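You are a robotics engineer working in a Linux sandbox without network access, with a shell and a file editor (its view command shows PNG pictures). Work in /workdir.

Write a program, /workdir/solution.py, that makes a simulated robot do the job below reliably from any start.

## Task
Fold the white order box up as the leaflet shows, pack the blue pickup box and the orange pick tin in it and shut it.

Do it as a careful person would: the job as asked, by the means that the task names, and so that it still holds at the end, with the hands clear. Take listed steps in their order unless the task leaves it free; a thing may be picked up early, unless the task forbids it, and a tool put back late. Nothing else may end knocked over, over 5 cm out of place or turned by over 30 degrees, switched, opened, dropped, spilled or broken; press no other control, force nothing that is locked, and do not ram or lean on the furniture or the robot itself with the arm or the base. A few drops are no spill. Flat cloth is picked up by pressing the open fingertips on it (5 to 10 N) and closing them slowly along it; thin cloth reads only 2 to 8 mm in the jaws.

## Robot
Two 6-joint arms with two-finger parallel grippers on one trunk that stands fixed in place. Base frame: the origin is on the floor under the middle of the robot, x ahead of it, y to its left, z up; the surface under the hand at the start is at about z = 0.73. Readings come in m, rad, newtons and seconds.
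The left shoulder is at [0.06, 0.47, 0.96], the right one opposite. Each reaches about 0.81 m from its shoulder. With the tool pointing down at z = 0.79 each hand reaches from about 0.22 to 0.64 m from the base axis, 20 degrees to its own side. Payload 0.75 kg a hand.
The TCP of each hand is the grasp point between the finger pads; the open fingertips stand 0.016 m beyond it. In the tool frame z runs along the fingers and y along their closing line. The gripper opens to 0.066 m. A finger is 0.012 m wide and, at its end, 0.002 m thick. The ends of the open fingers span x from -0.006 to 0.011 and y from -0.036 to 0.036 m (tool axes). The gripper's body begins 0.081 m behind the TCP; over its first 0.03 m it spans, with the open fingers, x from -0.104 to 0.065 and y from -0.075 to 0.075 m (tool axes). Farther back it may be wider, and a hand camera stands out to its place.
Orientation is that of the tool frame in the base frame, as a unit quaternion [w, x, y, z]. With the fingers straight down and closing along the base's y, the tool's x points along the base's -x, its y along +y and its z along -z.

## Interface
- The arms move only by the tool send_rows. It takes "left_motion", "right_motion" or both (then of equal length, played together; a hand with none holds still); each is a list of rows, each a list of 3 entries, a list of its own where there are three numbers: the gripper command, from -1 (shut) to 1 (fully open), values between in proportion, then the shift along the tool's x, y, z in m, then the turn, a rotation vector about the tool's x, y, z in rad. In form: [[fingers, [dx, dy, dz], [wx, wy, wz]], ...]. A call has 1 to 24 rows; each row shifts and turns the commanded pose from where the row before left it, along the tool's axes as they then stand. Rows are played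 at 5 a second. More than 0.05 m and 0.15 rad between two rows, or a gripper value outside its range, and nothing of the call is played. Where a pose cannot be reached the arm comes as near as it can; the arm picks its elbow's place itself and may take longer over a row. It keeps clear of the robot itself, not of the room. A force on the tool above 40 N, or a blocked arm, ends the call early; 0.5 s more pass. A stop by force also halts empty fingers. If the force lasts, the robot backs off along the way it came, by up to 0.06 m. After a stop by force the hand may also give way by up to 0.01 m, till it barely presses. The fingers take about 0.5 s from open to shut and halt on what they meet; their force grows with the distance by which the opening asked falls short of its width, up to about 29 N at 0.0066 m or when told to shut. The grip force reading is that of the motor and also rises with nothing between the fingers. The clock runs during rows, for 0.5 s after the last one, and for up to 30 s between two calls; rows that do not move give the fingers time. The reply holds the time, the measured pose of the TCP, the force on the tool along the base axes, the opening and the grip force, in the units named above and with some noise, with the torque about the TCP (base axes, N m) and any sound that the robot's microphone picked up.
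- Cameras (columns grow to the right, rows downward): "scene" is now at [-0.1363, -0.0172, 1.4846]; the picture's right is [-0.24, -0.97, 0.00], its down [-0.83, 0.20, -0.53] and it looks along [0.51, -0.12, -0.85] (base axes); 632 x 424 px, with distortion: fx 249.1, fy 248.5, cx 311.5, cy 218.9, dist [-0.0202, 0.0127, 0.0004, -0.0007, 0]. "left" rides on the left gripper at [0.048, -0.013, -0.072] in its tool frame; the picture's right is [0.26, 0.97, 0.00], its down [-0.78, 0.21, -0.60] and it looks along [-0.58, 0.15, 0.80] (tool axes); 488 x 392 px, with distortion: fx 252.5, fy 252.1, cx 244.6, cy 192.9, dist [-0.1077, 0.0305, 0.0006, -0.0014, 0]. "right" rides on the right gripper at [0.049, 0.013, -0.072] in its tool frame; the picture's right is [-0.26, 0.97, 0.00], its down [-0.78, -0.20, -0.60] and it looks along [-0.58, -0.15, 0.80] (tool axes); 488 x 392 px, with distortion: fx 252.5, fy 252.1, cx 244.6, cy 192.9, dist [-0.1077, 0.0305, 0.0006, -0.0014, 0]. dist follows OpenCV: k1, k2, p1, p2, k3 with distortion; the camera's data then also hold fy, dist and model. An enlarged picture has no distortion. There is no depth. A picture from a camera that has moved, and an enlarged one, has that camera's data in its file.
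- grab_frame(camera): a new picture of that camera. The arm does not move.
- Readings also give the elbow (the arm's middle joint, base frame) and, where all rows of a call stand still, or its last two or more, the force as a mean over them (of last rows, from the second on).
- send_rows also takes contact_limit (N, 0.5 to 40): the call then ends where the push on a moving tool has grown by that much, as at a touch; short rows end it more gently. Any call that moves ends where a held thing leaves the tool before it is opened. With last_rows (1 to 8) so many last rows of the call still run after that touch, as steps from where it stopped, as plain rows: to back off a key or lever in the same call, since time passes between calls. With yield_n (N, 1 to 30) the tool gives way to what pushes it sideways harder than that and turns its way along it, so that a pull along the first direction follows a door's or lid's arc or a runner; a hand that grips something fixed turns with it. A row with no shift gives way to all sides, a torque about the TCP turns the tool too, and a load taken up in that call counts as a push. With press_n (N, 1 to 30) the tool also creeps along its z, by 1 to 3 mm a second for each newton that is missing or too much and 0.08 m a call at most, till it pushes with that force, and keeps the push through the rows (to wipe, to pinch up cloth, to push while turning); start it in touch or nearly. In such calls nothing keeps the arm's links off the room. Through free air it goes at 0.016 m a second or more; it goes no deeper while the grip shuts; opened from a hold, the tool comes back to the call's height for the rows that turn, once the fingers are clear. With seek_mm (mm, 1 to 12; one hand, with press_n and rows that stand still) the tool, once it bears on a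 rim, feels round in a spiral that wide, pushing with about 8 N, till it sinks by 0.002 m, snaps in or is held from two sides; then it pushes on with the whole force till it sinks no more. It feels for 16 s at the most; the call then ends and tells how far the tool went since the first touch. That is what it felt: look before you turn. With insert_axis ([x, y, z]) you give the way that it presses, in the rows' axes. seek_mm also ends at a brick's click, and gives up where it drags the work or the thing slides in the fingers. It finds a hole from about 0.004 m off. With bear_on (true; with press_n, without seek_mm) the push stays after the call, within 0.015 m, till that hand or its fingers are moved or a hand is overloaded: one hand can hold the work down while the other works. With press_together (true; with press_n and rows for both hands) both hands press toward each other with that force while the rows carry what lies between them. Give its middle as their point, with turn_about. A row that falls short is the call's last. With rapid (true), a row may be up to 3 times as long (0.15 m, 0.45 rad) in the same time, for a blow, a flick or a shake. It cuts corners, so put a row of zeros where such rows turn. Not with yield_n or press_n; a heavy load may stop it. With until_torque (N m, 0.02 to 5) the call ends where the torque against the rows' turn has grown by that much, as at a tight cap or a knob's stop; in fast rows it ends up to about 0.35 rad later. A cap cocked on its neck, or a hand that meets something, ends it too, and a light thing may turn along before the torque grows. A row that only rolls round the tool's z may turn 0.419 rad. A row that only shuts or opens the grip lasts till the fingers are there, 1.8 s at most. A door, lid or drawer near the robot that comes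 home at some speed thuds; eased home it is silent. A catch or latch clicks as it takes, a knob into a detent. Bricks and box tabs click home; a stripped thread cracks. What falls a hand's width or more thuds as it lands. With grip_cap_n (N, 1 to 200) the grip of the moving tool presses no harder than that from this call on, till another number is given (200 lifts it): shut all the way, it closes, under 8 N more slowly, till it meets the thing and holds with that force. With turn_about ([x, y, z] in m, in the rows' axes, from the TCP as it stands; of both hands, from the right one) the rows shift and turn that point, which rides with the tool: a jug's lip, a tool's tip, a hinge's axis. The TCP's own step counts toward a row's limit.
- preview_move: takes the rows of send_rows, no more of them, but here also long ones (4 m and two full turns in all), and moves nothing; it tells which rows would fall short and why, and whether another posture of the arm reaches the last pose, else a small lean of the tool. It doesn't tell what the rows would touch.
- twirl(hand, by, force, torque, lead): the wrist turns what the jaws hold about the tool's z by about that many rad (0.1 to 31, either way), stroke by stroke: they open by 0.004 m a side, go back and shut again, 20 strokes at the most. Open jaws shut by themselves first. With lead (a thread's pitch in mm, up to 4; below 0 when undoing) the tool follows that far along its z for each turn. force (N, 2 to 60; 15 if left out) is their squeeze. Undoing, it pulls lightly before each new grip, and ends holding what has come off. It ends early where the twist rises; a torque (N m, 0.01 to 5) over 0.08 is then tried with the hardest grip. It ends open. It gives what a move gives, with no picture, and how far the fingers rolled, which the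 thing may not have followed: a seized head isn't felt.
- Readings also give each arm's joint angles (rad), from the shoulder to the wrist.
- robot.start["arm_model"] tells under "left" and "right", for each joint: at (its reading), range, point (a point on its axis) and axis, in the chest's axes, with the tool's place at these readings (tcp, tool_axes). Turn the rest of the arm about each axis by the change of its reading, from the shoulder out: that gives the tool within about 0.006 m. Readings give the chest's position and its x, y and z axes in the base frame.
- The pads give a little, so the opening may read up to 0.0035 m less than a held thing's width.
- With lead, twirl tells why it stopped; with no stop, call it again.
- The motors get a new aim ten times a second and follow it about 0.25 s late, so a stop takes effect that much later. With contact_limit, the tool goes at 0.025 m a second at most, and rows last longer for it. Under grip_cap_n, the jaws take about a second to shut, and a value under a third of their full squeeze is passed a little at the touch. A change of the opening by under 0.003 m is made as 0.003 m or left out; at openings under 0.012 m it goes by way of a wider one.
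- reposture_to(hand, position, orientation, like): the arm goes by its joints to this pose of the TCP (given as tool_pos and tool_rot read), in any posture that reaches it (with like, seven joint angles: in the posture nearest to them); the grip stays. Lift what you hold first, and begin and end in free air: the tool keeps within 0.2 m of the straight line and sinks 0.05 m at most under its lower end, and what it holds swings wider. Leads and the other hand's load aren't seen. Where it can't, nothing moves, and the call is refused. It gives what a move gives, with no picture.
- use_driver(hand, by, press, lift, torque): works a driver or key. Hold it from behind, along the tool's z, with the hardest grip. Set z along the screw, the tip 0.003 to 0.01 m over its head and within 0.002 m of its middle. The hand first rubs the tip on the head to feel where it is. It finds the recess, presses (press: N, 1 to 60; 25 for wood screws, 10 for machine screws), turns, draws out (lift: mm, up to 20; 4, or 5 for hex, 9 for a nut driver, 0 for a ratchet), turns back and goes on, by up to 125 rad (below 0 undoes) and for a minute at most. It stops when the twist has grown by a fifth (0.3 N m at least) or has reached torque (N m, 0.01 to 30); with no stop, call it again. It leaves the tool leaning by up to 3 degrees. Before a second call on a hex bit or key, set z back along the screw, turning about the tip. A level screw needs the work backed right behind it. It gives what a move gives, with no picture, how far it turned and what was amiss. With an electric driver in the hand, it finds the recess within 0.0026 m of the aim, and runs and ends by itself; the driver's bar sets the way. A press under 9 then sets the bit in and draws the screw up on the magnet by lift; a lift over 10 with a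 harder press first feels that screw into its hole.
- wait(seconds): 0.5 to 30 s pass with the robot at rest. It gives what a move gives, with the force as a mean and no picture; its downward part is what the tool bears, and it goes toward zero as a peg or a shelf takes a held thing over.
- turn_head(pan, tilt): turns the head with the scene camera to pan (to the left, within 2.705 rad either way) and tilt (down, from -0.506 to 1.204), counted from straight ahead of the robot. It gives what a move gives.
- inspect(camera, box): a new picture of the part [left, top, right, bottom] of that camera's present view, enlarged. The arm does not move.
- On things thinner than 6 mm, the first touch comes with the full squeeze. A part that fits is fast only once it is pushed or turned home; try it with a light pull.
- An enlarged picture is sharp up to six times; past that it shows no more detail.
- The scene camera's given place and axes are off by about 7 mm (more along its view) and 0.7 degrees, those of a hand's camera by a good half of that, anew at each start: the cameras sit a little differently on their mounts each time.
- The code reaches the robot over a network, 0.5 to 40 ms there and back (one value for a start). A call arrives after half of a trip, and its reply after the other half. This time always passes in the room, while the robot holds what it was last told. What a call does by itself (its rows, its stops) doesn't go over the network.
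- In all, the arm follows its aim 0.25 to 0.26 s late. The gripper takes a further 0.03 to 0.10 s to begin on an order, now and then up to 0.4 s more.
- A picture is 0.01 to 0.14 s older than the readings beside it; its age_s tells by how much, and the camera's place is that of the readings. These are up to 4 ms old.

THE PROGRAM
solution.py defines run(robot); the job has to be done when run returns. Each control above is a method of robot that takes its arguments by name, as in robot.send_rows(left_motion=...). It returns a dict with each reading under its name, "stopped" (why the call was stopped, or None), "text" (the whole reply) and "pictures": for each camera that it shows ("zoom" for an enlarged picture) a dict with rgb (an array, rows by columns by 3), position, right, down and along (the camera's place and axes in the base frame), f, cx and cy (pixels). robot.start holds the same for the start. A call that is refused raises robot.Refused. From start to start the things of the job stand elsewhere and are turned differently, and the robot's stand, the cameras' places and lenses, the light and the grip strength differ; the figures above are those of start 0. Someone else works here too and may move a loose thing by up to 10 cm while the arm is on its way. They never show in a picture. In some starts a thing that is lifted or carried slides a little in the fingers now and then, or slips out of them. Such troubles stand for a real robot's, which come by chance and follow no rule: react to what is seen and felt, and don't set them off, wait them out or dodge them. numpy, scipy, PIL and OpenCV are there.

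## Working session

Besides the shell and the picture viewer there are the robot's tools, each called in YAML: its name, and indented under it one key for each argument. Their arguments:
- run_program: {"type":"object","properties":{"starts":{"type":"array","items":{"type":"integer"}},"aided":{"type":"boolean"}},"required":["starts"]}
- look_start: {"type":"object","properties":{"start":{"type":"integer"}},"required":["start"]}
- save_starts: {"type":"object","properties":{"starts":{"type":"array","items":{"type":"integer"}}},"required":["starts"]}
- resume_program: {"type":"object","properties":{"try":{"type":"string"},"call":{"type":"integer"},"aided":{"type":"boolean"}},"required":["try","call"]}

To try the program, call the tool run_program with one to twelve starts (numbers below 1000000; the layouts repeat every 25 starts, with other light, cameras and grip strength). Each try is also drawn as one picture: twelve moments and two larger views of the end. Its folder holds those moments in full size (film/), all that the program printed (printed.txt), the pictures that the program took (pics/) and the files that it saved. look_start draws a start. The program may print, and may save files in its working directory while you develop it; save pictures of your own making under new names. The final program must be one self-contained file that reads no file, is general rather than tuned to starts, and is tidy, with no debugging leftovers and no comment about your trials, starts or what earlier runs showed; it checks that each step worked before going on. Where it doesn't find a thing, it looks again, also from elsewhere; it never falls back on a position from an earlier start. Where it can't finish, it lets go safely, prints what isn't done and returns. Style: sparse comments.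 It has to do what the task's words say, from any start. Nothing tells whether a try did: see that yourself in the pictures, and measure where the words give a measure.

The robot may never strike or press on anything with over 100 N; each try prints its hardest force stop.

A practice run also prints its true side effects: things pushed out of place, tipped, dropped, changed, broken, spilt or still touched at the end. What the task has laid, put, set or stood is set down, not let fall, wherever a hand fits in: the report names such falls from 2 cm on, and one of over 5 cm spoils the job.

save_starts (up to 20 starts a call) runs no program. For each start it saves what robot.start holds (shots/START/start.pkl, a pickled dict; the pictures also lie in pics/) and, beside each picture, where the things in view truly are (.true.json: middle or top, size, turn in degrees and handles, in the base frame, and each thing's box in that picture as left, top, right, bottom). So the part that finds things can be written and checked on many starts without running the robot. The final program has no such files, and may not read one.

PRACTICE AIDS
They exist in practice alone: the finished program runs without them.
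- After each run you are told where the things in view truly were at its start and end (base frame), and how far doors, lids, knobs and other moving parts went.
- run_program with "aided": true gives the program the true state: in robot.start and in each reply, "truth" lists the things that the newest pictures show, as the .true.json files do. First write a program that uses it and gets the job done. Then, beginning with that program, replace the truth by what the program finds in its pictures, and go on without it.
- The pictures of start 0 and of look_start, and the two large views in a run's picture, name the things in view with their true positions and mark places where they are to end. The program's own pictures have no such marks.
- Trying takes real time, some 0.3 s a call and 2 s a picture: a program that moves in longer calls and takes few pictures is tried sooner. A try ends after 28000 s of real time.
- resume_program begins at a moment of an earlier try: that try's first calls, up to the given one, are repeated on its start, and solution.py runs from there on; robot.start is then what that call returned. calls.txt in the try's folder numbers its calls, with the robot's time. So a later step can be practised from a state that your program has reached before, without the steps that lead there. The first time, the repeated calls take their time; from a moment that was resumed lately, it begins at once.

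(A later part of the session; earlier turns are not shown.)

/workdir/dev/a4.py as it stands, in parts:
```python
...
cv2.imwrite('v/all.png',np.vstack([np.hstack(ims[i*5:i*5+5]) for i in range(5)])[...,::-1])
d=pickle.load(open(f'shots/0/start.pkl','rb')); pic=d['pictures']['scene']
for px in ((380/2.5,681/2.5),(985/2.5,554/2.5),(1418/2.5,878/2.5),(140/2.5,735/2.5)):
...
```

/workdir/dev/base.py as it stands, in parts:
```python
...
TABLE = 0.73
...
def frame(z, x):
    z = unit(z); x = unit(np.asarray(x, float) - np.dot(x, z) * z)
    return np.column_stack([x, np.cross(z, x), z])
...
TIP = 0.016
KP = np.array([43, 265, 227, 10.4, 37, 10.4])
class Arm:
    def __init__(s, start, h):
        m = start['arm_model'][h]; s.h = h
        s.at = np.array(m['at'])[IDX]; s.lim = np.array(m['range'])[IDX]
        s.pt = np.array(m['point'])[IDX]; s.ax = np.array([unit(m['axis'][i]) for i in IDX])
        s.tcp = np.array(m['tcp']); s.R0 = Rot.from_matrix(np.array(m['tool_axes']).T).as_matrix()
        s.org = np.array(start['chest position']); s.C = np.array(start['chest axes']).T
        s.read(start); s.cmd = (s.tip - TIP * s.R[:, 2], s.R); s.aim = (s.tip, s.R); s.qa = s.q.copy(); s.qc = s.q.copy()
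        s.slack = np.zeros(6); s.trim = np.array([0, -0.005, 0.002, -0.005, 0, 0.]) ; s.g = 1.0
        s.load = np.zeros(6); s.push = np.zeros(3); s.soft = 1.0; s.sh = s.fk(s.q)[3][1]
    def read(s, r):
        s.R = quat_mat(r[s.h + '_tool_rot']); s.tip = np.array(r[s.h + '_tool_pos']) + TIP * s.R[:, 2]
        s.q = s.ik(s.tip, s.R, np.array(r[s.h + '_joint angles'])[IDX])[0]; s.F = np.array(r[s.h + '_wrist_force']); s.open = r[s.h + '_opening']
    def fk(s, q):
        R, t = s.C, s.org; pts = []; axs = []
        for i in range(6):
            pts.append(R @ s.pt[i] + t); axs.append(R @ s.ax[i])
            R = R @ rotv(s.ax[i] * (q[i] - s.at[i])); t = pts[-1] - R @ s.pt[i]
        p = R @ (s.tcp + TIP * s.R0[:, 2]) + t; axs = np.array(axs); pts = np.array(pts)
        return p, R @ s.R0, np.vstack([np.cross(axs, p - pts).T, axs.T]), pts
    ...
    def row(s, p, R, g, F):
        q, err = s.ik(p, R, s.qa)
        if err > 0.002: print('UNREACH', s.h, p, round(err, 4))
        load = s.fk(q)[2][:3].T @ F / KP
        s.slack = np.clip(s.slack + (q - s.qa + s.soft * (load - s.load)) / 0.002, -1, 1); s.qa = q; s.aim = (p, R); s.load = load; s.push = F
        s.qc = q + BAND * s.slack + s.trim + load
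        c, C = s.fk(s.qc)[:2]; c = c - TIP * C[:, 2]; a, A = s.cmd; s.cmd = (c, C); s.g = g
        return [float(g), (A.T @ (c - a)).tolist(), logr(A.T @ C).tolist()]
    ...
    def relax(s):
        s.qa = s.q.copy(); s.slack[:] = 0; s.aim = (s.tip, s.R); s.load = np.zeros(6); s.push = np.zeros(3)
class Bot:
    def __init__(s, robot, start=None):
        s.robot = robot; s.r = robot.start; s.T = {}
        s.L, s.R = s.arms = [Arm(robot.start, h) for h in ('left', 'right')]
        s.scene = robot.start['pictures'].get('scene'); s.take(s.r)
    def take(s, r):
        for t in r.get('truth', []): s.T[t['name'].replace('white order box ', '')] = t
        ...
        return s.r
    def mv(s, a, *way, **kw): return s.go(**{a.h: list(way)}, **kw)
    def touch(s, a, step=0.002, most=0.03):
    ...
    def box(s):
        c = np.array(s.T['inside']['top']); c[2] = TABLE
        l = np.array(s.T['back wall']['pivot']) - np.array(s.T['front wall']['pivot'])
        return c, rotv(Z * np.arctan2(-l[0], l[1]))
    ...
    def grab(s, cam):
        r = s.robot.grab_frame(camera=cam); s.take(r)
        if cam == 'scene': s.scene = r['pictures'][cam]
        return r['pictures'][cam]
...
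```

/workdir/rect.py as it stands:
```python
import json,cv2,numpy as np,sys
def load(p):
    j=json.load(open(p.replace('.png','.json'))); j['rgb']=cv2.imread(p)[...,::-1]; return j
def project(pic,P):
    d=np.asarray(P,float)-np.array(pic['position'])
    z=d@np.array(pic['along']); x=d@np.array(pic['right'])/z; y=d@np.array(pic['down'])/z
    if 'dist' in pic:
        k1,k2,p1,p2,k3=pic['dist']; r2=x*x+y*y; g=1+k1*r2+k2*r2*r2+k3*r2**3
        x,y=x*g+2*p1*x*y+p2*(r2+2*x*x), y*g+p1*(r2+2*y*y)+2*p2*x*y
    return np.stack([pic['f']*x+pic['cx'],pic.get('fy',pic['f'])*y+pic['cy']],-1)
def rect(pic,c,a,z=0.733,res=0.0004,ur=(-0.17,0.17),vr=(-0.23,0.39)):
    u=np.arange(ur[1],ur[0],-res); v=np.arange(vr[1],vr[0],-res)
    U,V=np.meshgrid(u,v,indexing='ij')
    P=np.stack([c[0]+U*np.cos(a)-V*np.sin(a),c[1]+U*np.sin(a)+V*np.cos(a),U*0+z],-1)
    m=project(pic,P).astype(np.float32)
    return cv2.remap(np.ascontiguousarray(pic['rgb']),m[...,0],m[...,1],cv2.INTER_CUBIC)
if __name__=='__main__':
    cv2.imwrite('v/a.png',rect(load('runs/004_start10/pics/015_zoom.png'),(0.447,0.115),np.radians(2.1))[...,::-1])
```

```bash
cd /workdir
cat > dev/e7.py <<'E'
def run(robot):
    b = Bot(robot); L, R = b.arms
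    c, B = b.box(); W = lambda u, v, z: c + B @ np.array([u, v, z]) / 1000
    S = ['left side']; U = B[:, 0]
    def ori(t): return B @ frame([np.sin(np.radians(t)), 0, -np.cos(np.radians(t))], [0, 1, 0])
    def inner(u, z, t, w):
        Q = ori(t); y = Q[:, 1] * np.sign(Q[:, 1] @ U)
        return W(u, 10, z) - y * w / 2, Q
    def say(tag):
        tau = L.fk(L.q)[2].T @ np.r_[L.F, np.array(b.r['left_torque']) + np.cross(-TIP * L.R[:, 2], L.F)]
        print(tag, b.T['left side']['now'], f"{L.open*1000:.1f}/{b.r['left_grasp_force']}", 'M', (B.T @ b.r['left_torque']).round(2), 'F', (B.T @ L.F).round(0), 'tau', tau.round(2), 'e', (1000*(L.tip - L.aim[0])).round(0))
    for cap in (20, 20, 20):
        c, B = b.box(); t = 4
        b.mv(L, (*inner(-81, 40, t, 0.066), 1), inner(-81, 30, t, 0.066), free=True)
        b.mv(L, inner(-81, 12, t, 0.066), free=True, step=0.01)
        b.mv(L, inner(-81, 3, t, 0.066), (*inner(-81, 3, t, 0.066), 1, -24 * Z), step=0.004)
        b.mv(L, *[(*L.aim, -1)] * 8, grip_cap_n=cap); say('close')
        y = L.R[:, 1] * np.sign(L.R[:, 1] @ U); p0 = B.T @ (L.tip + y * L.open / 2 - c) * 1000; w = L.open
        b.mv(L, *[inner(p0[0], 3, t, w) for t in (0, -5, -10, -15, -20)]); say(-20)
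        if L.open > 0.045:
            b.grab('left')
            b.mv(L, *[inner(p0[0], 3, t, L.open) for t in (-25, -30, -35, -40)]); say(-40)
        if L.open > 0.045:
            b.grab('left')
            b.mv(L, *[inner(p0[0], 3, t, L.open) for t in (-45, -50)]); say(-50)
        b.mv(L, (*L.aim, -1, 0 * Z), (L.aim[0] + 0.003 * Z,), *[(L.aim[0] + 0.003 * Z, None, 1)] * 3, (L.aim[0] + 0.05 * Z, None, 1)); say('off')
        b.take(robot.wait(seconds=3)); say('wait')
        if b.T['left side']['now'] > 25: break
    else: return
    c, B = b.box(); t = 0
    b.mv(L, (*inner(-80, 70, t, 0.066), 1), inner(-80, 12, t, 0.066), free=True)
    b.mv(L, inner(-80, 3, t, 0.066), (*inner(-80, 3, t, 0.066), 1, -15 * Z), step=0.004); say('down')
    b.grab('left')
    for w in (55, 45, 35, 25, 15):
        b.mv(L, *[(*inner(-80, 3, t, w / 1000), w / 33 - 1)] * 3); say(w)
    b.grab('left')
    b.mv(L, *[(*inner(-80, 3, t, 0.066), 1)] * 4); say('open')
    b.take(robot.wait(seconds=3)); say('wait')
    b.take(robot.wait(seconds=20)); say('wait20')
    for t in (0, -15, -30, -45):
        c, B = b.box(); a = np.radians(b.T['left side']['now'])
        def face(a, s=25): return W(-91.5 - s * np.cos(a), 10, 1.5 + s * np.sin(a)), ori(90 - np.degrees(a))
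        b.mv(L, (L.aim[0] + 0.01 * Z, None, 1, 0 * Z), face(a), free=True)
        b.mv(L, *[(*L.aim, -1)] * 6); say('grip')
        b.mv(L, *[(*face(x), -1, -3 * Z) for x in np.linspace(a, np.radians(90 - t), 6)]); say(t)
        b.mv(L, *[(*L.aim, 1, 0 * Z)] * 4); say('open')
    b.take(robot.wait(seconds=20)); say('wait20')
E
cat dev/base.py dev/e7.py > solution.py && python3 mock.py 10 | grep -E "UNR|TOO|Err"; echo ok
```

```text
ok
```

run_program:
  starts: [10]
  aided: true

```text
start 10: the program ran to its end; ended at 71 s after 48 calls; force stops 1, the hardest at 40 N; side effects: none; picture: runs/020_start10/film.png
truly, at the start (base frame, m): white order box middle [0.447, 0.113, 0.731], turned 2.0 degrees; blue pickup box middle [0.499, -0.257, 0.749], turned -179.0 degrees; white order box inside top [0.447, 0.115, 0.733], turned 2.0 degrees; orange pick tin middle [0.501, -0.17, 0.747], turned 173.0 degrees; white order box left side middle [0.33, 0.109, 0.731], turned to 0.0 degrees (shut 90.0, open 0.0); white order box inner wall middle [0.453, -0.065, 0.731], turned to 0.0 degrees (shut 90.0, open 0.0); order board middle [0.5, -0.215, 0.734], turned 178.0 degrees; white order box wall top middle [0.452, -0.037, 0.731], turned to -0.0 degrees (shut 90.0, open 0.0); white order box left front ear middle [0.335, -0.013, 0.731], turned to -0.0 degrees (shut 90.0, open 0.0); white order box left back ear middle [0.326, 0.23, 0.731], turned to 0.0 degrees (shut 90.0, open 0.0); white order box front wall middle [0.451, -0.009, 0.731], turned to -0.0 degrees (shut 90.0, open 0.0); white order box back wall middle [0.443, 0.235, 0.731], turned to -0.0 degrees (shut 90.0, open 0.0); white order box right front ear middle [0.568,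 -0.005, 0.731], turned to -0.0 degrees (shut 90.0, open 0.0); white order box left lid wing middle [0.332, 0.351, 0.731], turned to 0.0 degrees (shut 90.0, open 0.0); white order box right side middle [0.564, 0.117, 0.731], turned to 0.0 degrees (shut 90.0, open 0.0); white order box lid middle [0.438, 0.351, 0.731], turned to 0.0 degrees (shut 90.0, open 0.0)
truly, at the end (base frame, m): white order box middle [0.456, 0.115, 0.732], turned 3.0 degrees; blue pickup box middle [0.499, -0.257, 0.749], turned -179.0 degrees; white order box inside top [0.456, 0.117, 0.733], turned 3.0 degrees; orange pick tin middle [0.501, -0.17, 0.747], turned 173.0 degrees; white order box left side middle [0.34, 0.109, 0.736], turned to 9.9 degrees (shut 90.0, open 0.0); white order box left back ear middle [0.333, 0.23, 0.736], turned to 0.9 degrees (shut 90.0, open 0.0); white order box left front ear middle [0.346, -0.013, 0.736], turned to -0.1 degrees (shut 90.0, open 0.0); white order box back wall middle [0.449, 0.237, 0.732], turned to -0.0 degrees (shut 90.0, open 0.0); white order box front wall middle [0.462, -0.006, 0.732], turned to 0.1 degrees (shut 90.0, open 0.0); white order box wall top middle [0.464, -0.035, 0.732], turned to -0.1 degrees (shut 90.0, open 0.0); white order box right side middle [0.572, 0.122, 0.732], turned to 0.0 degrees (shut 90.0, open 0.0); white order box inner wall middle [0.465, -0.062, 0.732], turned to -0.1 degrees (shut 90.0, open 0.0); white order box left lid wing middle [0.336, 0.351, 0.732], turned to 0.2 degrees (shut 90.0, open 0.0); white order box right back ear middle [0.566, 0.243, 0.732], turned to 0.9 degrees (shut 90.0, open 0.0); white order box lid middle [0.443, 0.353, 0.731], turned to -0.0 degrees (shut 90.0, open 0.0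); white order box right front ear middle [0.579, -0.001, 0.732], turned to 0.1 degrees (shut 90.0, open 0.0)
truly, parts that move: white order box left side turns from 90 (shut) to 0 (open) degrees: 0 at the start, 0 to 30.8 on the way, 9.9 at the end; white order box inner wall turns from 90 (shut) to 0 (open) degrees: 0 at the start, -0.1 to 0 on the way, -0.1 at the end; white order box wall top turns from 90 (shut) to 0 (open) degrees: -0 at the start, -0.1 to -0 on the way, -0.1 at the end; white order box left front ear turns from 90 (shut) to 0 (open) degrees: -0 at the start, -0.1 to -0 on the way, -0.1 at the end; white order box left back ear turns from 90 (shut) to 0 (open) degrees: 0 at the start, 0 to 1 on the way, 0.9 at the end; white order box front wall turns from 90 (shut) to 0 (open) degrees: -0 at the start, -0.2 to 0.3 on the way, 0.1 at the end; white order box back wall turns from 90 (shut) to 0 (open) degrees: -0 at the start, -0 to 0.1 on the way, -0 at the end; white order box right front ear turns from 90 (shut) to 0 (open) degrees: -0 at the start, -0 to 0.2 on the way, 0.1 at the end
close 0.2 60.1/19.5 M [ 0.02 -0.94 -0.09] F [ 4. -2. 24.] tau [ -0.54 -11.86  -7.26  -1.03  -1.4   -0.09] e [1. 0. 1.]
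-20 2.1 23.2/0.1 M [ 0.02 -0.04 -0.01] F [-2.  0. 17.] tau [ 0.44 -7.36 -2.75  0.55  1.1  -0.  ] e [12.  6. -9.]
off 2.1 65.5/0.1 M [-0.21 -0.03 -0.04] F [-0. -0. -6.] tau [ 0.1   2.52  1.04 -0.15 -0.49 -0.11] e [-0. -0. -0.]
wait 2.1 65.5/0.1 M [-0.21 -0.03 -0.04] F [-0. -0. -6.] tau [ 0.1   2.52  1.04 -0.15 -0.49 -0.11] e [-0. -0. -0.]
close 2.3 61.2/17.6 M [ 0.02 -0.96 -0.3 ] F [ 2. -1. 24.] tau [ -0.21 -11.31  -6.53  -1.08  -1.17  -0.31] e [ 1. -1.  1.]
-20 25.0 53.1/15.4 M [ 0.05 -0.72  0.06] F [-15.   9.  28.] tau [ 2.63 -9.4   0.64  0.87  4.21  0.1 ] e [ 2.  2. -4.]
-40 6.9 0.0/26.3 M [-0.23  0.18  0.03] F [-4. -3. 16.] tau [ 1.97 -7.02 -2.32  1.88  1.78 -0.12] e [ 14.  10. -21.]
off 6.5 66.0/0.0 M [-0.09 -0.14 -0.02] F [12. -9. -6.] tau [-1.63  0.09 -3.51 -0.03 -3.21 -0.07] e [ 0. -1. -2.]
wait 6.5 66.0/0.0 M [-0.09 -0.14 -0.02] F [12. -9. -6.] tau [-1.63  0.09 -3.51 -0.03 -3.21 -0.07] e [ 0. -1. -2.]
close 6.6 61.1/17.2 M [-0.08 -0.82 -0.08] F [ 2. -0. 25.] tau [ -0.51 -11.73  -6.36  -0.9   -0.87  -0.07] e [ 1. -1.  1.]
-20 30.8 53.9/14.7 M [-0.01 -0.71  0.3 ] F [-15.   9.  29.] tau [ 2.91 -9.98  0.12  1.26  4.06  0.32] e [ 2.  2. -4.]
STOP stopped in row 3 (left hand): the force on the tool passed its limit at 40 N (the readings are from after the stop); the commanded pose is now the measured one
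-40 9.9 46.9/0.1 M [-0.02  0.06 -0.08] F [ 8. -9. -1.] tau [-0.58 -1.8  -3.98  0.17 -2.22 -0.09] e [0. 0. 0.]
-50 9.9 0.0/25.9 M [-0.08  0.02 -0.1 ] F [-9.  9.  3.] tau [ 0.98  0.81  2.65 -0.36  2.34 -0.13] e [-2. -2.  1.]
off 9.9 65.8/0.0 M [-0.02 -0.18 -0.03] F [ 12. -12.  -7.] tau [-1.22  0.38 -3.19  0.11 -3.55 -0.04] e [-4. -1. -1.]
wait 9.9 65.8/0.0 M [-0.02 -0.18 -0.03] F [ 12. -12.  -7.] tau [-1.22  0.38 -3.19  0.11 -3.55 -0.04] e [-4. -1. -1.]
```

```bash
cd /workdir
tail -5 runs/020_start10/calls.txt | cut -c1-200; python3 - <<'E'
import pickle,json
S=[pickle.load(open(f'shots/{n}/start.pkl','rb')) for n in (0,10,20)]
for s in S: print(json.dumps(s['arm_model']['left']), s['chest position'])
print(S[0].keys())
E
```

```text
44 63.4 s preview_move
45 65.3 s send_rows
46 65.4 s preview_move
47 67.7 s send_rows
48 71.3 s wait
{"at": [0.77545, 0.39759, 0.0, 1.33081, 0.0, 1.43658, 0.77021], "range": [[-3.05433, 3.05433], [-1.81514, 1.22173], [0.0, 0.0], [0.03491, 3.10669], [-3.05433, 3.05433], [-1.8326, 2.19911], [-3.05433, 3.05433]], "point": [[0.06, 0.47, -0.0481], [0.06, 0.47, 0.0], [0.06, 0.47, 0.0], [0.1822, 0.3503, 0.2535], [0.3232, 0.212, 0.2222], [0.3938, 0.1429, 0.2065], [0.392, 0.1446, 0.1017]], "axis": [[0.0, 0.0, -1.0], [0.7, 0.7142, 0.0], [0.0, 0.0, 0.0], [0.7, 0.7142, 0.0], [-0.7053, 0.6913, 0.1569], [0.7, 0.7142, 0.0], [0.0166, -0.0163, 0.9997]], "slides": [false, false, false, false, false, false, false], "tcp": [0.3905, 0.1461, 0.0068], "tool_axes": [[-0.9999, 0.0042, 0.0159], [0.0044, 0.9999, 0.0163], [-0.0158, 0.0163, -0.9997]]} [-0.0001, 0.0, 0.9599]
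{"at": [0.91106, 0.32673, 0.0, 1.36869, 0.0, 1.46939, 0.90775], "range": [[-3.05433, 3.05433], [-1.81514, 1.22173], [0.0, 0.0], [0.03491, 3.10669], [-3.05433, 3.05433], [-1.8326, 2.19911], [-3.05433, 3.05433]], "point": [[0.06, 0.47, -0.048], [0.06, 0.47, 0.0], [0.06, 0.47, 0.0], [0.1536, 0.3494, 0.265], [0.2752, 0.1926, 0.2402], [0.336, 0.1142, 0.2277], [0.3346, 0.1161, 0.123]], "axis": [[0.0, 0.0, -1.0], [0.7901, 0.6129, 0.0], [0.0, 0.0, 0.0], [0.7901, 0.6129, 0.0], [-0.6082, 0.784, 0.1242], [0.7901, 0.613, -0.0001], [0.0143, -0.0183, 0.9997]], "slides": [false, false, false, false, false, false, false], "tcp": [0.3333, 0.1178, 0.0281], "tool_axes": [[-0.9999, 0.0023, 0.0135], [0.0025, 0.9998, 0.0182], [-0.0135, 0.0183, -0.9997]]} [-0.0001, 0.0002, 0.96]
{"at": [0.96691, 0.58119, 0.0, 0.9608, 0.0014, 1.62438, 0.96185], "range": [[-3.05433, 3.05433], [-1.81514, 1.22173], [0.0, 0.0], [0.03491, 3.10669], [-3.05433, 3.05433], [-1.8326, 2.19911], [-3.05433, 3.05433]], "point": [[0.06, 0.47, -0.048], [0.06, 0.47, 0.0], [0.06, 0.47, 0.0], [0.1818, 0.2934, 0.218], [0.2953, 0.1289, 0.2238], [0.3521, 0.0466, 0.2267], [0.3505, 0.0487, 0.122]], "axis": [[0.0, 0.0, -1.0], [0.8232, 0.5678, 0.0], [0.0, 0.0, 0.0], [0.8232, 0.5678, 0.0], [-0.5676, 0.8228, -0.0288], [0.8232, 0.5678, -0.0014], [0.0152, -0.0197, 0.9997]], "slides": [false, false, false, false, false, false, false], "tcp": [0.3491, 0.0505, 0.027], "tool_axes": [[-0.9999, 0.0043, 0.0145], [0.0046, 0.9998, 0.0196], [-0.0144, 0.0197, -0.9997]]} [-0.0001, -0.0001, 0.9599]
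dict_keys(['stopped', 'text', 'time_s', 'left_tool_pos', 'left_tool_rot', 'left_wrist_force', 'left_torque', 'left_opening', 'left_grasp_force', 'left_joint angles', 'left_elbow', 'right_tool_pos', 'right_tool_rot', 'right_wrist_force', 'right_torque', 'right_opening', 'right_grasp_force', 'right_joint angles', 'right_elbow', 'chest position', 'chest axes', 'head pan, tilt', 'pictures', 'arm_model'])
```

```bash
cd /workdir && python3 - <<'E'
import pickle,json
s0=pickle.load(open('shots/0/start.pkl','rb'))
s=open('dev/base.py').read()
s=s.replace("class Arm:\n","MODEL = "+json.dumps({h:{k:s0['arm_model'][h][k] for k in('at','range','point','axis','tcp','tool_axes')} for h in('left','right')})+"\nclass Arm:\n")
s=s.replace("m = start['arm_model'][h]","m = start.get('arm_model', MODEL)[h]")
s=s.replace("load = s.fk(q)[2][:3].T @ F / KP","load = s.fk(q)[2].T @ np.r_[F, np.cross(R @ s.at_tip, F)] / KP")
s=s.replace("s.soft = 1.0;","s.soft = 1.0; s.at_tip = np.zeros(3);")
s=s.replace("s.open = r[s.h + '_opening']","s.open = r[s.h + '_opening']; s.M = np.array(r[s.h + '_torque']); s.S = r[s.h + '_grasp_force']")
s=s.replace("s.scene = robot.start['pictures'].get('scene')","s.scene = robot.start.get('pictures', {}).get('scene')")
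s=s.replace("""    def mv(s, a""","""    def sync(s, a, up=0.0):
        p = a.tip - TIP * a.R[:, 2] + Z * up; R = a.R
        s.r = s.robot.reposture_to(hand=a.h, position=p.tolist(), orientation=np.roll(Rot.from_matrix(R).as_quat(), 1).tolist())
        a.read(s.r); a.cmd = (p, R); a.relax()
    def mv(s, a""")
open('dev/base.py','w').write(s)
E
cat > dev/e7.py <<'E'
def run(robot):
    b = Bot(robot); L, R = b.arms
    b.sync(L); b.grab('scene'); b.grab('left')
    c, B = b.box(); W = lambda u, v, z: c + B @ np.array([u, v, z]) / 1000
    S = ['left side']; U = B[:, 0]
    def ori(t): return B @ frame([np.sin(np.radians(t)), 0, -np.cos(np.radians(t))], [0, 1, 0])
    def inner(u, z, t, w):
        Q = ori(t); y = Q[:, 1] * np.sign(Q[:, 1] @ U)
        return W(u, 10, z) - y * w / 2, Q
    now = lambda: b.T['left side']['now']
    def say(tag):
        print(tag, now(), f"{L.open*1000:.1f}/{L.S}", 'M', (B.T @ L.M).round(2)[1], 'F', (B.T @ L.F).round(0), 'e', (1000*(L.tip - L.aim[0])).round(0), 't', np.degrees(np.arcsin(L.R[:, 2] @ U)).round(1))
    for k in range(7):
        c, B = b.box(); t = 0; a = np.radians(now()); u0 = min(-91.5 - 50.3 * np.cos(a) - 3 * np.sin(a) + 62, -70)
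        L.at_tip = np.array([0, 0.03, 0]) * np.sign(ori(0)[:, 1] @ U)
        b.mv(L, (*inner(u0, 60, t, 0.066), 1), inner(u0, 30, t, 0.066), free=True)
        b.mv(L, inner(u0, 12, t, 0.066), free=True, step=0.01)
        b.mv(L, inner(u0, 3, t, 0.066), (*inner(u0, 3, t, 0.066), 1, -20 * Z), step=0.004)
        b.mv(L, *[(*L.aim, -1)] * 7, grip_cap_n=12); say('close')
        if now() > 70: break
        y = L.R[:, 1] * np.sign(L.R[:, 1] @ U); p0 = B.T @ (L.tip + y * L.open / 2 - c) * 1000; w = L.open
        for T in ((-3, -6, -10), (-13, -16, -20), (-23, -26, -30)):
            b.mv(L, *[inner(p0[0], 3, t, L.open) for t in T]); say(T[-1])
            if L.open < 0.025: break
        b.grab('left')
        b.mv(L, (*L.aim, -1, -3 * Z), *[(*L.aim, 1)] * 3, (L.aim[0] + 0.03 * Z, None, 1, 0 * Z)); say('off')
    b.mv(L, (*L.aim, -1, -3 * Z), *[(*L.aim, 1)] * 3, (L.aim[0] + 0.03 * Z, None, 1, 0 * Z)); say('off')
E
cat dev/base.py dev/e7.py > solution.py && python3 mock.py 10 | grep -E "UNR|TOO|Err"; echo ok
```

```text
ok
```

resume_program:
  try: "020_start10"
  call: 48
  aided: true

```text
start 10: the program ran to its end; ended at 212 s after 122 calls; force stops 1, the hardest at 40 N; side effects: none; picture: runs/021_start10/film.png
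truly, at the start (base frame, m): white order box middle [0.447, 0.113, 0.731], turned 2.0 degrees; blue pickup box middle [0.499, -0.257, 0.749], turned -179.0 degrees; white order box inside top [0.447, 0.115, 0.733], turned 2.0 degrees; orange pick tin middle [0.501, -0.17, 0.747], turned 173.0 degrees; white order box left side middle [0.33, 0.109, 0.731], turned to 0.0 degrees (shut 90.0, open 0.0); white order box inner wall middle [0.453, -0.065, 0.731], turned to 0.0 degrees (shut 90.0, open 0.0); order board middle [0.5, -0.215, 0.734], turned 178.0 degrees; white order box wall top middle [0.452, -0.037, 0.731], turned to -0.0 degrees (shut 90.0, open 0.0); white order box left front ear middle [0.335, -0.013, 0.731], turned to -0.0 degrees (shut 90.0, open 0.0); white order box left back ear middle [0.326, 0.23, 0.731], turned to 0.0 degrees (shut 90.0, open 0.0); white order box front wall middle [0.451, -0.009, 0.731], turned to -0.0 degrees (shut 90.0, open 0.0); white order box back wall middle [0.443, 0.235, 0.731], turned to -0.0 degrees (shut 90.0, open 0.0); white order box right front ear middle [0.568, -0.005, 0.731], turned to -0.0 degrees (shut 90.0, open 0.0); white order box left lid wing middle [0.332, 0.351, 0.731], turned to 0.0 degrees (shut 90.0, open 0.0); white order box right side middle [0.564, 0.117, 0.731], turned to 0.0 degrees (shut 90.0, open 0.0); white order box lid middle [0.438, 0.351, 0.731], turned to 0.0 degrees (shut 90.0, open 0.0)
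truly, at the end (base frame, m): white order box middle [0.56, 0.117, 0.732], turned -1.0 degrees; blue pickup box middle [0.499, -0.257, 0.749], turned -179.0 degrees; white order box inside top [0.56, 0.119, 0.733], turned -1.0 degrees; orange pick tin middle [0.501, -0.17, 0.747], turned 173.0 degrees; white order box left side middle [0.453, 0.119, 0.751], turned to 52.4 degrees (shut 90.0, open 0.0); white order box left front ear middle [0.451, -0.003, 0.751], turned to -0.1 degrees (shut 90.0, open 0.0); white order box back wall middle [0.562, 0.239, 0.731], turned to -0.0 degrees (shut 90.0, open 0.0); white order box front wall middle [0.557, -0.005, 0.732], turned to 0.2 degrees (shut 90.0, open 0.0); white order box wall top middle [0.557, -0.033, 0.732], turned to -0.0 degrees (shut 90.0, open 0.0); white order box inner wall middle [0.556, -0.061, 0.732], turned to 0.0 degrees (shut 90.0, open 0.0); white order box right side middle [0.676, 0.115, 0.732], turned to 0.5 degrees (shut 90.0, open 0.0); white order box left lid wing middle [0.458, 0.361, 0.732], turned to 0.2 degrees (shut 90.0, open 0.0); white order box right back ear middle [0.679, 0.236, 0.732], turned to 0.6 degrees (shut 90.0, open 0.0); white order box lid middle [0.565, 0.355, 0.731], turned to 0.0 degrees (shut 90.0, open 0.0); order board middle [0.5, -0.215, 0.734], turned 178.0 degrees; white order box right front ear middle [0.674, -0.008, 0.732], turned to 0.6 degrees (shut 90.0, open 0.0)
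truly, parts that move: white order box left side turns from 90 (shut) to 0 (open) degrees: 0 at the start, 0 to 103.5 on the way, 52.4 at the end; white order box inner wall turns from 90 (shut) to 0 (open) degrees: 0 at the start, -0.1 to 0 on the way, 0 at the end; white order box wall top turns from 90 (shut) to 0 (open) degrees: -0 at the start, -0.1 to -0 on the way, -0 at the end; white order box left front ear turns from 90 (shut) to 0 (open) degrees: -0 at the start, -0.1 to -0 on the way, -0.1 at the end; white order box left back ear turns from 90 (shut) to 0 (open) degrees: 0 at the start, 0 to 1 on the way, 0.8 at the end; white order box front wall turns from 90 (shut) to 0 (open) degrees: -0 at the start, -0.2 to 0.3 on the way, 0.2 at the end; white order box back wall turns from 90 (shut) to 0 (open) degrees: -0 at the start, -0 to 0.1 on the way, -0 at the end; white order box right front ear turns from 90 (shut) to 0 (open) degrees: -0 at the start, -0 to 0.6 on the way, 0.6 at the end
close 10.0 64.3/9.5 M -0.66 F [ 8. -9. 20.] e [2. 1. 1.] t -0.6
-10 22.9 63.1/9.8 M -0.41 F [-2.  0. 23.] e [ 1.  2. -1.] t -10.5
-20 33.7 61.5/10.4 M -0.47 F [-7.  2. 25.] e [ 1.  4. -3.] t -18.9
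-30 44.3 59.2/9.3 M -0.46 F [-14.   6.  26.] e [ 1.  4. -4.] t -27.3
off 18.2 66.0/0.0 M -0.12 F [ 7. -7. -5.] e [ 1.  2. -2.] t -30.0
close 18.4 62.2/9.8 M -0.82 F [ 6. -2. 19.] e [ 0. -2.  0.] t -0.7
-10 31.2 60.7/9.7 M -0.51 F [-5.  3. 19.] e [ 1. -0. -1.] t -10.2
-20 41.7 57.9/8.6 M -0.57 F [-9.  5. 22.] e [ 0. -0. -3.] t -18.6
-30 52.4 55.4/9.6 M -0.51 F [-14.   7.  26.] e [-1.  0. -4.] t -27.1
off 22.9 65.5/0.1 M -0.14 F [ 6. -6. -6.] e [ 3.  1. -1.] t -30.1
close 23.2 59.7/8.8 M -0.71 F [ 7. -5. 22.] e [-1. -1.  1.] t -0.8
-10 35.9 57.9/10.0 M -0.35 F [-5.  3. 19.] e [ 1.  1. -1.] t -10.3
-20 46.4 54.6/10.4 M -0.24 F [-6.  0. 22.] e [ 0.  1. -3.] t -18.8
-30 57.5 52.4/9.5 M -0.44 F [-13.   4.  26.] e [-1.  2. -4.] t -27.3
off 26.4 65.7/0.1 M -0.16 F [ 9. -8. -6.] e [ 2. -0. -1.] t -29.7
close 26.6 60.4/9.3 M -0.88 F [ 2. -1. 22.] e [-0. -1.  1.] t -1.0
-10 39.9 58.0/8.9 M -0.57 F [-6.  4. 21.] e [ 1.  1. -1.] t -10.2
-20 52.1 54.6/9.9 M -0.52 F [-7.  4. 24.] e [ 1.  1. -3.] t -19.1
-30 63.6 51.3/9.8 M -0.43 F [-15.   7.  25.] e [-1.  2. -4.] t -27.5
off 29.6 66.0/0.1 M -0.16 F [ 13. -11.  -6.] e [ 1. -0. -1.] t -30.2
close 29.9 57.8/10.1 M -0.85 F [ 1.  2. 21.] e [-1.  0.  1.] t -1.0
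-10 43.0 54.4/10.2 M -0.46 F [-7.  7. 22.] e [ 1.  2. -1.] t -10.4
-20 55.0 51.6/9.9 M -0.43 F [-14.  10.  25.] e [ 0.  2. -2.] t -19.1
-30 66.7 48.8/8.2 M -0.42 F [-18.  11.  28.] e [-0.  2. -4.] t -27.6
off 32.1 65.5/0.1 M -0.15 F [ 6. -5. -6.] e [-2.  1. -5.] t -30.7
close 32.3 58.7/9.4 M -0.87 F [ 4. -0. 22.] e [-0.  1.  1.] t -1.2
-10 46.6 55.4/9.0 M -0.44 F [-8.  7. 22.] e [ 2.  3. -1.] t -10.4
-20 59.6 51.3/9.5 M -0.35 F [-7.  4. 22.] e [ 1.  4. -2.] t -19.2
-30 75.8 45.1/5.2 M -0.27 F [-17.   8.  25.] e [ 1.  3. -5.] t -27.5
off 38.3 66.0/0.0 M -0.18 F [ 19. -14.  -6.] e [-1.  1. -1.] t -30.3
close 49.6 52.6/6.7 M -0.62 F [ 3.  1. 18.] e [ 1. -1.  1.] t -0.5
-10 71.9 41.8/3.9 M -0.52 F [-6.  4. 18.] e [ 4.  1. -2.] t -9.3
-20 103.2 20.7/5.5 M -0.17 F [ 4. -5. 16.] e [ 7.  1. -5.] t -17.9
off 52.4 66.0/0.0 M 0.01 F [ 17. -12.  -4.] e [ 5. -3.  4.] t -19.1
off 52.4 66.0/0.0 M -0.09 F [ 6. -4. -4.] e [ 4. -1.  1.] t -19.4
```

```bash
cd /workdir
cat > dev/e8.py <<'E'
def run(robot):
    b = Bot(robot); L, R = b.arms
    b.sync(L); b.grab('scene'); b.grab('left')
    c, B = b.box(); W = lambda u, v, z: c + B @ np.array([u, v, z]) / 1000
    def ori(t): return B @ frame([np.sin(np.radians(t)), 0, -np.cos(np.radians(t))], [0, 1, 0])
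    now = lambda: b.T['left side']['now']
    def say(tag):
        print(tag, now(), f"{L.open*1000:.1f}/{L.S}", 'M', (B.T @ L.M).round(2), 'F', (B.T @ L.F).round(0), 'e', (1000*(L.tip - L.aim[0])).round(0), 't', np.degrees(np.arcsin(L.R[:, 2] @ B[:, 0])).round(1), b.T['inside']['top'], b.T['inside']['yaw'])
    b.mv(L, (L.tip + 0.05 * Z,), (W(-30, 60, 80), ori(0), 1), (W(-30, 60, 15),), free=True)
    b.mv(L, (W(-30, 60, 3),), (W(-30, 60, 3), None, 1, -10 * Z), step=0.005); say('press')
    c = np.array([0.42, 0.12, TABLE]); B = np.eye(3)
    b.mv(L, (W(-30, 60, 3), ori(0)), step=0.012); say('dragged')
    b.mv(L, (*L.aim, 1, 0 * Z), (L.aim[0] + 0.07 * Z,)); b.grab('scene'); say('up')
    def face(a, s=32): a = np.radians(a); return W(-91.5 - s * np.cos(a), 10, 1.5 + s * np.sin(a)), ori(90 - np.degrees(a))
    for top, hold in ((100, 25), (120, 0), (135, 0), (135, 25), (30, 0), (10, 0), (135, 0)):
        c, B = b.box(); a = now()
        b.mv(L, (*face(max(a, 65), 70), 0), face(max(a, 65), 45), face(max(a, 65)), free=True) if top == 100 else b.mv(L, face(max(a, 65)))
        b.mv(L, *[(*L.aim, -1)] * 6, grip_cap_n=200); say('grip')
        if top < 60: break
        b.mv(L, *[(*face(x), -1, -2 * Z) for x in np.linspace(a, top, 10)], face(top), face(top)); say(top)
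        if hold: b.take(robot.wait(seconds=hold)); say('held')
        b.grab('left')
        b.mv(L, *[(*face(x), -1, -1 * Z) for x in np.linspace(top, 70, 8)], *[(*face(70), 0.5, 0 * Z)] * 4); say('open')
    b.mv(L, *[(*face(70), 0.5, 0 * Z)] * 4, face(70, 70)); b.take(robot.wait(seconds=25)); say('later')
E
cat dev/base.py dev/e8.py > solution.py
```

```text
(no output)
```

resume_program:
  try: "021_start10"
  call: 170
  aided: true

```text
start 10: the program ran to its end; ended at 350 s after 57 calls; force stops 0; side effects: none; picture: runs/022_start10/film.png
truly, at the start (base frame, m): white order box middle [0.447, 0.113, 0.731], turned 2.0 degrees; blue pickup box middle [0.499, -0.257, 0.749], turned -179.0 degrees; white order box inside top [0.447, 0.115, 0.733], turned 2.0 degrees; orange pick tin middle [0.501, -0.17, 0.747], turned 173.0 degrees; white order box left side middle [0.33, 0.109, 0.731], turned to 0.0 degrees (shut 90.0, open 0.0); white order box inner wall middle [0.453, -0.065, 0.731], turned to 0.0 degrees (shut 90.0, open 0.0); order board middle [0.5, -0.215, 0.734], turned 178.0 degrees; white order box wall top middle [0.452, -0.037, 0.731], turned to -0.0 degrees (shut 90.0, open 0.0); white order box left front ear middle [0.335, -0.013, 0.731], turned to -0.0 degrees (shut 90.0, open 0.0); white order box left back ear middle [0.326, 0.23, 0.731], turned to 0.0 degrees (shut 90.0, open 0.0); white order box front wall middle [0.451, -0.009, 0.731], turned to -0.0 degrees (shut 90.0, open 0.0); white order box back wall middle [0.443, 0.235, 0.731], turned to -0.0 degrees (shut 90.0, open 0.0); white order box right front ear middle [0.568, -0.005, 0.731], turned to -0.0 degrees (shut 90.0, open 0.0); white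 order box left lid wing middle [0.332, 0.351, 0.731], turned to 0.0 degrees (shut 90.0, open 0.0); white order box right side middle [0.564, 0.117, 0.731], turned to 0.0 degrees (shut 90.0, open 0.0); white order box lid middle [0.438, 0.351, 0.731], turned to 0.0 degrees (shut 90.0, open 0.0)
truly, at the end (base frame, m): white order box middle [0.432, 0.123, 0.732], turned 10.0 degrees; blue pickup box middle [0.499, -0.257, 0.749], turned -179.0 degrees; white order box inside top [0.432, 0.124, 0.733], turned 10.0 degrees; orange pick tin middle [0.501, -0.17, 0.747], turned 173.0 degrees; white order box left side middle [0.336, 0.106, 0.756], turned to 76.1 degrees (shut 90.0, open 0.0); white order box left back ear middle [0.315, 0.225, 0.756], turned to -1.4 degrees (shut 90.0, open 0.0); white order box left front ear middle [0.357, -0.015, 0.756], turned to -1.1 degrees (shut 90.0, open 0.0); white order box back wall middle [0.411, 0.243, 0.732], turned to -0.0 degrees (shut 90.0, open 0.0); white order box front wall middle [0.453, 0.003, 0.732], turned to 0.0 degrees (shut 90.0, open 0.0); white order box wall top middle [0.458, -0.025, 0.732], turned to -0.0 degrees (shut 90.0, open 0.0); white order box left lid wing middle [0.286, 0.342, 0.732], turned to 0.2 degrees (shut 90.0, open 0.0); white order box inner wall middle [0.463, -0.053, 0.732], turned to -0.0 degrees (shut 90.0, open 0.0); white order box right side middle [0.547, 0.143, 0.732], turned to 0.4 degrees (shut 90.0, open 0.0); white order box lid middle [0.391, 0.357, 0.731], turned to 0.0 degrees (shut 90.0, open 0.0); order board middle [0.5, -0.215, 0.734], turned 178.0 degrees; white order box right back ear middle [0.526, 0.262, 0.732], turned to 1.1 degrees (shut 90.0, open 0.0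)
truly, parts that move: white order box left side turns from 90 (shut) to 0 (open) degrees: 0 at the start, 0 to 135.1 on the way, 76.1 at the end; white order box inner wall turns from 90 (shut) to 0 (open) degrees: 0 at the start, -0.1 to 0 on the way, -0 at the end; white order box wall top turns from 90 (shut) to 0 (open) degrees: -0 at the start, -0.1 to -0 on the way, -0 at the end; white order box left front ear turns from 90 (shut) to 0 (open) degrees: -0 at the start, -1.1 to -0 on the way, -1.1 at the end; white order box left back ear turns from 90 (shut) to 0 (open) degrees: 0 at the start, -1.4 to 0.9 on the way, -1.4 at the end; white order box front wall turns from 90 (shut) to 0 (open) degrees: -0 at the start, -0 to 0.2 on the way, 0 at the end; white order box back wall turns from 90 (shut) to 0 (open) degrees: -0 at the start, -0.2 to 0.8 on the way, -0 at the end; white order box right front ear turns from 90 (shut) to 0 (open) degrees: -0 at the start, -0 to 0.6 on the way, 0.4 at the end
press 52.3 65.7/0.0 M [ 0.03 -0.66  0.16] F [-7.  3. 20.] e [-1.  1.  0.] t -0.3 [0.562, 0.116, 0.733] -1.0
dragged 51.7 66.0/0.1 M [ 0.14 -0.28 -0.1 ] F [10. -4.  7.] e [7. 4. 0.] t 0.4 [0.437, 0.121, 0.733] 2.0
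up 51.7 66.0/0.1 M [-0.01 -0.1  -0.04] F [ 0.  0. -7.] e [-3.  1. -6.] t -0.9 [0.434, 0.118, 0.733] 2.0
grip 64.8 1.8/33.1 M [-0.02 -0.12 -0.04] F [ 3. -8. -7.] e [-0.  0. -1.] t 24.8 [0.435, 0.12, 0.734] 2.0
100 100.0 1.9/32.5 M [ 0.1  -0.3   0.04] F [-8.  9.  3.] e [-1.  1. -2.] t -10.2 [0.434, 0.116, 0.736] 2.0
held 100.2 1.9/32.5 M [ 0.1  -0.3   0.04] F [-8.  9.  3.] e [-1.  1. -2.] t -10.2 [0.436, 0.116, 0.735] 3.0
open 57.1 49.0/0.0 M [-0.09  0.05 -0.06] F [ 4. -7. -6.] e [ 1. -3.  2.] t 20.1 [0.433, 0.122, 0.733] 4.0
grip 63.3 1.9/32.9 M [ 0.18 -0.41  0.05] F [0. 0. 5.] e [ 1.  3. -0.] t 25.5 [0.439, 0.123, 0.733] 4.0
120 120.6 1.9/33.0 M [ 0.25 -0.23  0.1 ] F [-11.   9.   5.] e [ 1.  3. -3.] t -30.0 [0.435, 0.117, 0.734] 4.0
open 64.5 49.6/0.0 M [ 0.13  0.09 -0.01] F [ 4. -8. -4.] e [ 1. -2.  2.] t 20.0 [0.433, 0.119, 0.733] 5.0
grip 65.3 1.8/33.1 M [-0.12 -0.13 -0.09] F [0. 3. 3.] e [-1.  3. -2.] t 25.0 [0.434, 0.121, 0.733] 6.0
135 135.0 1.9/32.9 M [ 0.05 -0.32 -0.04] F [-13.  12.   6.] e [ 0.  2. -6.] t -44.4 [0.438, 0.115, 0.734] 6.0
open 72.7 49.0/0.0 M [0.11 0.04 0.08] F [ 3. -8. -6.] e [-1. -2. -0.] t 20.0 [0.432, 0.119, 0.733] 7.0
grip 73.7 1.8/32.7 M [-0.06 -0.02 -0.06] F [-4.  8.  2.] e [-0. -1. -1.] t 17.1 [0.433, 0.12, 0.733] 8.0
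135 135.0 1.9/32.9 M [ 0.03 -0.26 -0.04] F [-13.  12.   5.] e [ 1.  2. -5.] t -44.6 [0.437, 0.118, 0.735] 7.0
held 135.1 1.9/32.9 M [ 0.03 -0.26 -0.04] F [-13.  12.   5.] e [ 1.  2. -5.] t -44.6 [0.438, 0.118, 0.735] 7.0
open 74.9 49.6/0.0 M [-0.12  0.08 -0.01] F [ 4. -7. -5.] e [ 1. -2. -0.] t 20.1 [0.431, 0.123, 0.733] 9.0
grip 76.1 1.8/33.1 M [-0.04 -0.    0.01] F [-3.  6.  2.] e [ 0. -0. -2.] t 15.0 [0.432, 0.124, 0.733] 10.0
later 76.1 49.8/0.1 M [-0.11 -0.02 -0.01] F [  3. -10.  -5.] e [-2.  0. -2.] t 19.7 [0.432, 0.124, 0.733] 10.0
```

```bash
cd /workdir
cat > top.py <<'E'
import sys,cv2,numpy as np,json
from rect import load,project
ims=[]
for n in eval(sys.argv[1]):
    pic=load(f'shots/{n}/pics/000_scene.png'); res=0.004
    x=np.arange(0.9,0.1,-res); y=np.arange(0.8,-0.55,-res); X,Y=np.meshgrid(x,y,indexing='ij')
    m=project(pic,np.stack([X,Y,X*0+0.73],-1)).astype(np.float32)
    im=cv2.remap(np.ascontiguousarray(pic['rgb'][...,::-1]),m[...,0],m[...,1],cv2.INTER_LINEAR); im=(255*(im/255.)**0.7).astype(np.uint8)
    px=lambda a,b:(int((0.8-b)/res),int((0.9-a)/res))
    cv2.rectangle(im,px(0.542,0.47),px(0.258,-0.105),(0,0,255),1)
    cv2.putText(im,str(n),(3,14),0,0.5,(0,255,255),1); ims.append(im)
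while len(ims)%5: ims.append(ims[0]*0)
cv2.imwrite('v/m.png',np.vstack([np.hstack(ims[i:i+5]) for i in range(0,len(ims),5)]))
E
python3 top.py "range(25)"
```

```text
(no output)
```

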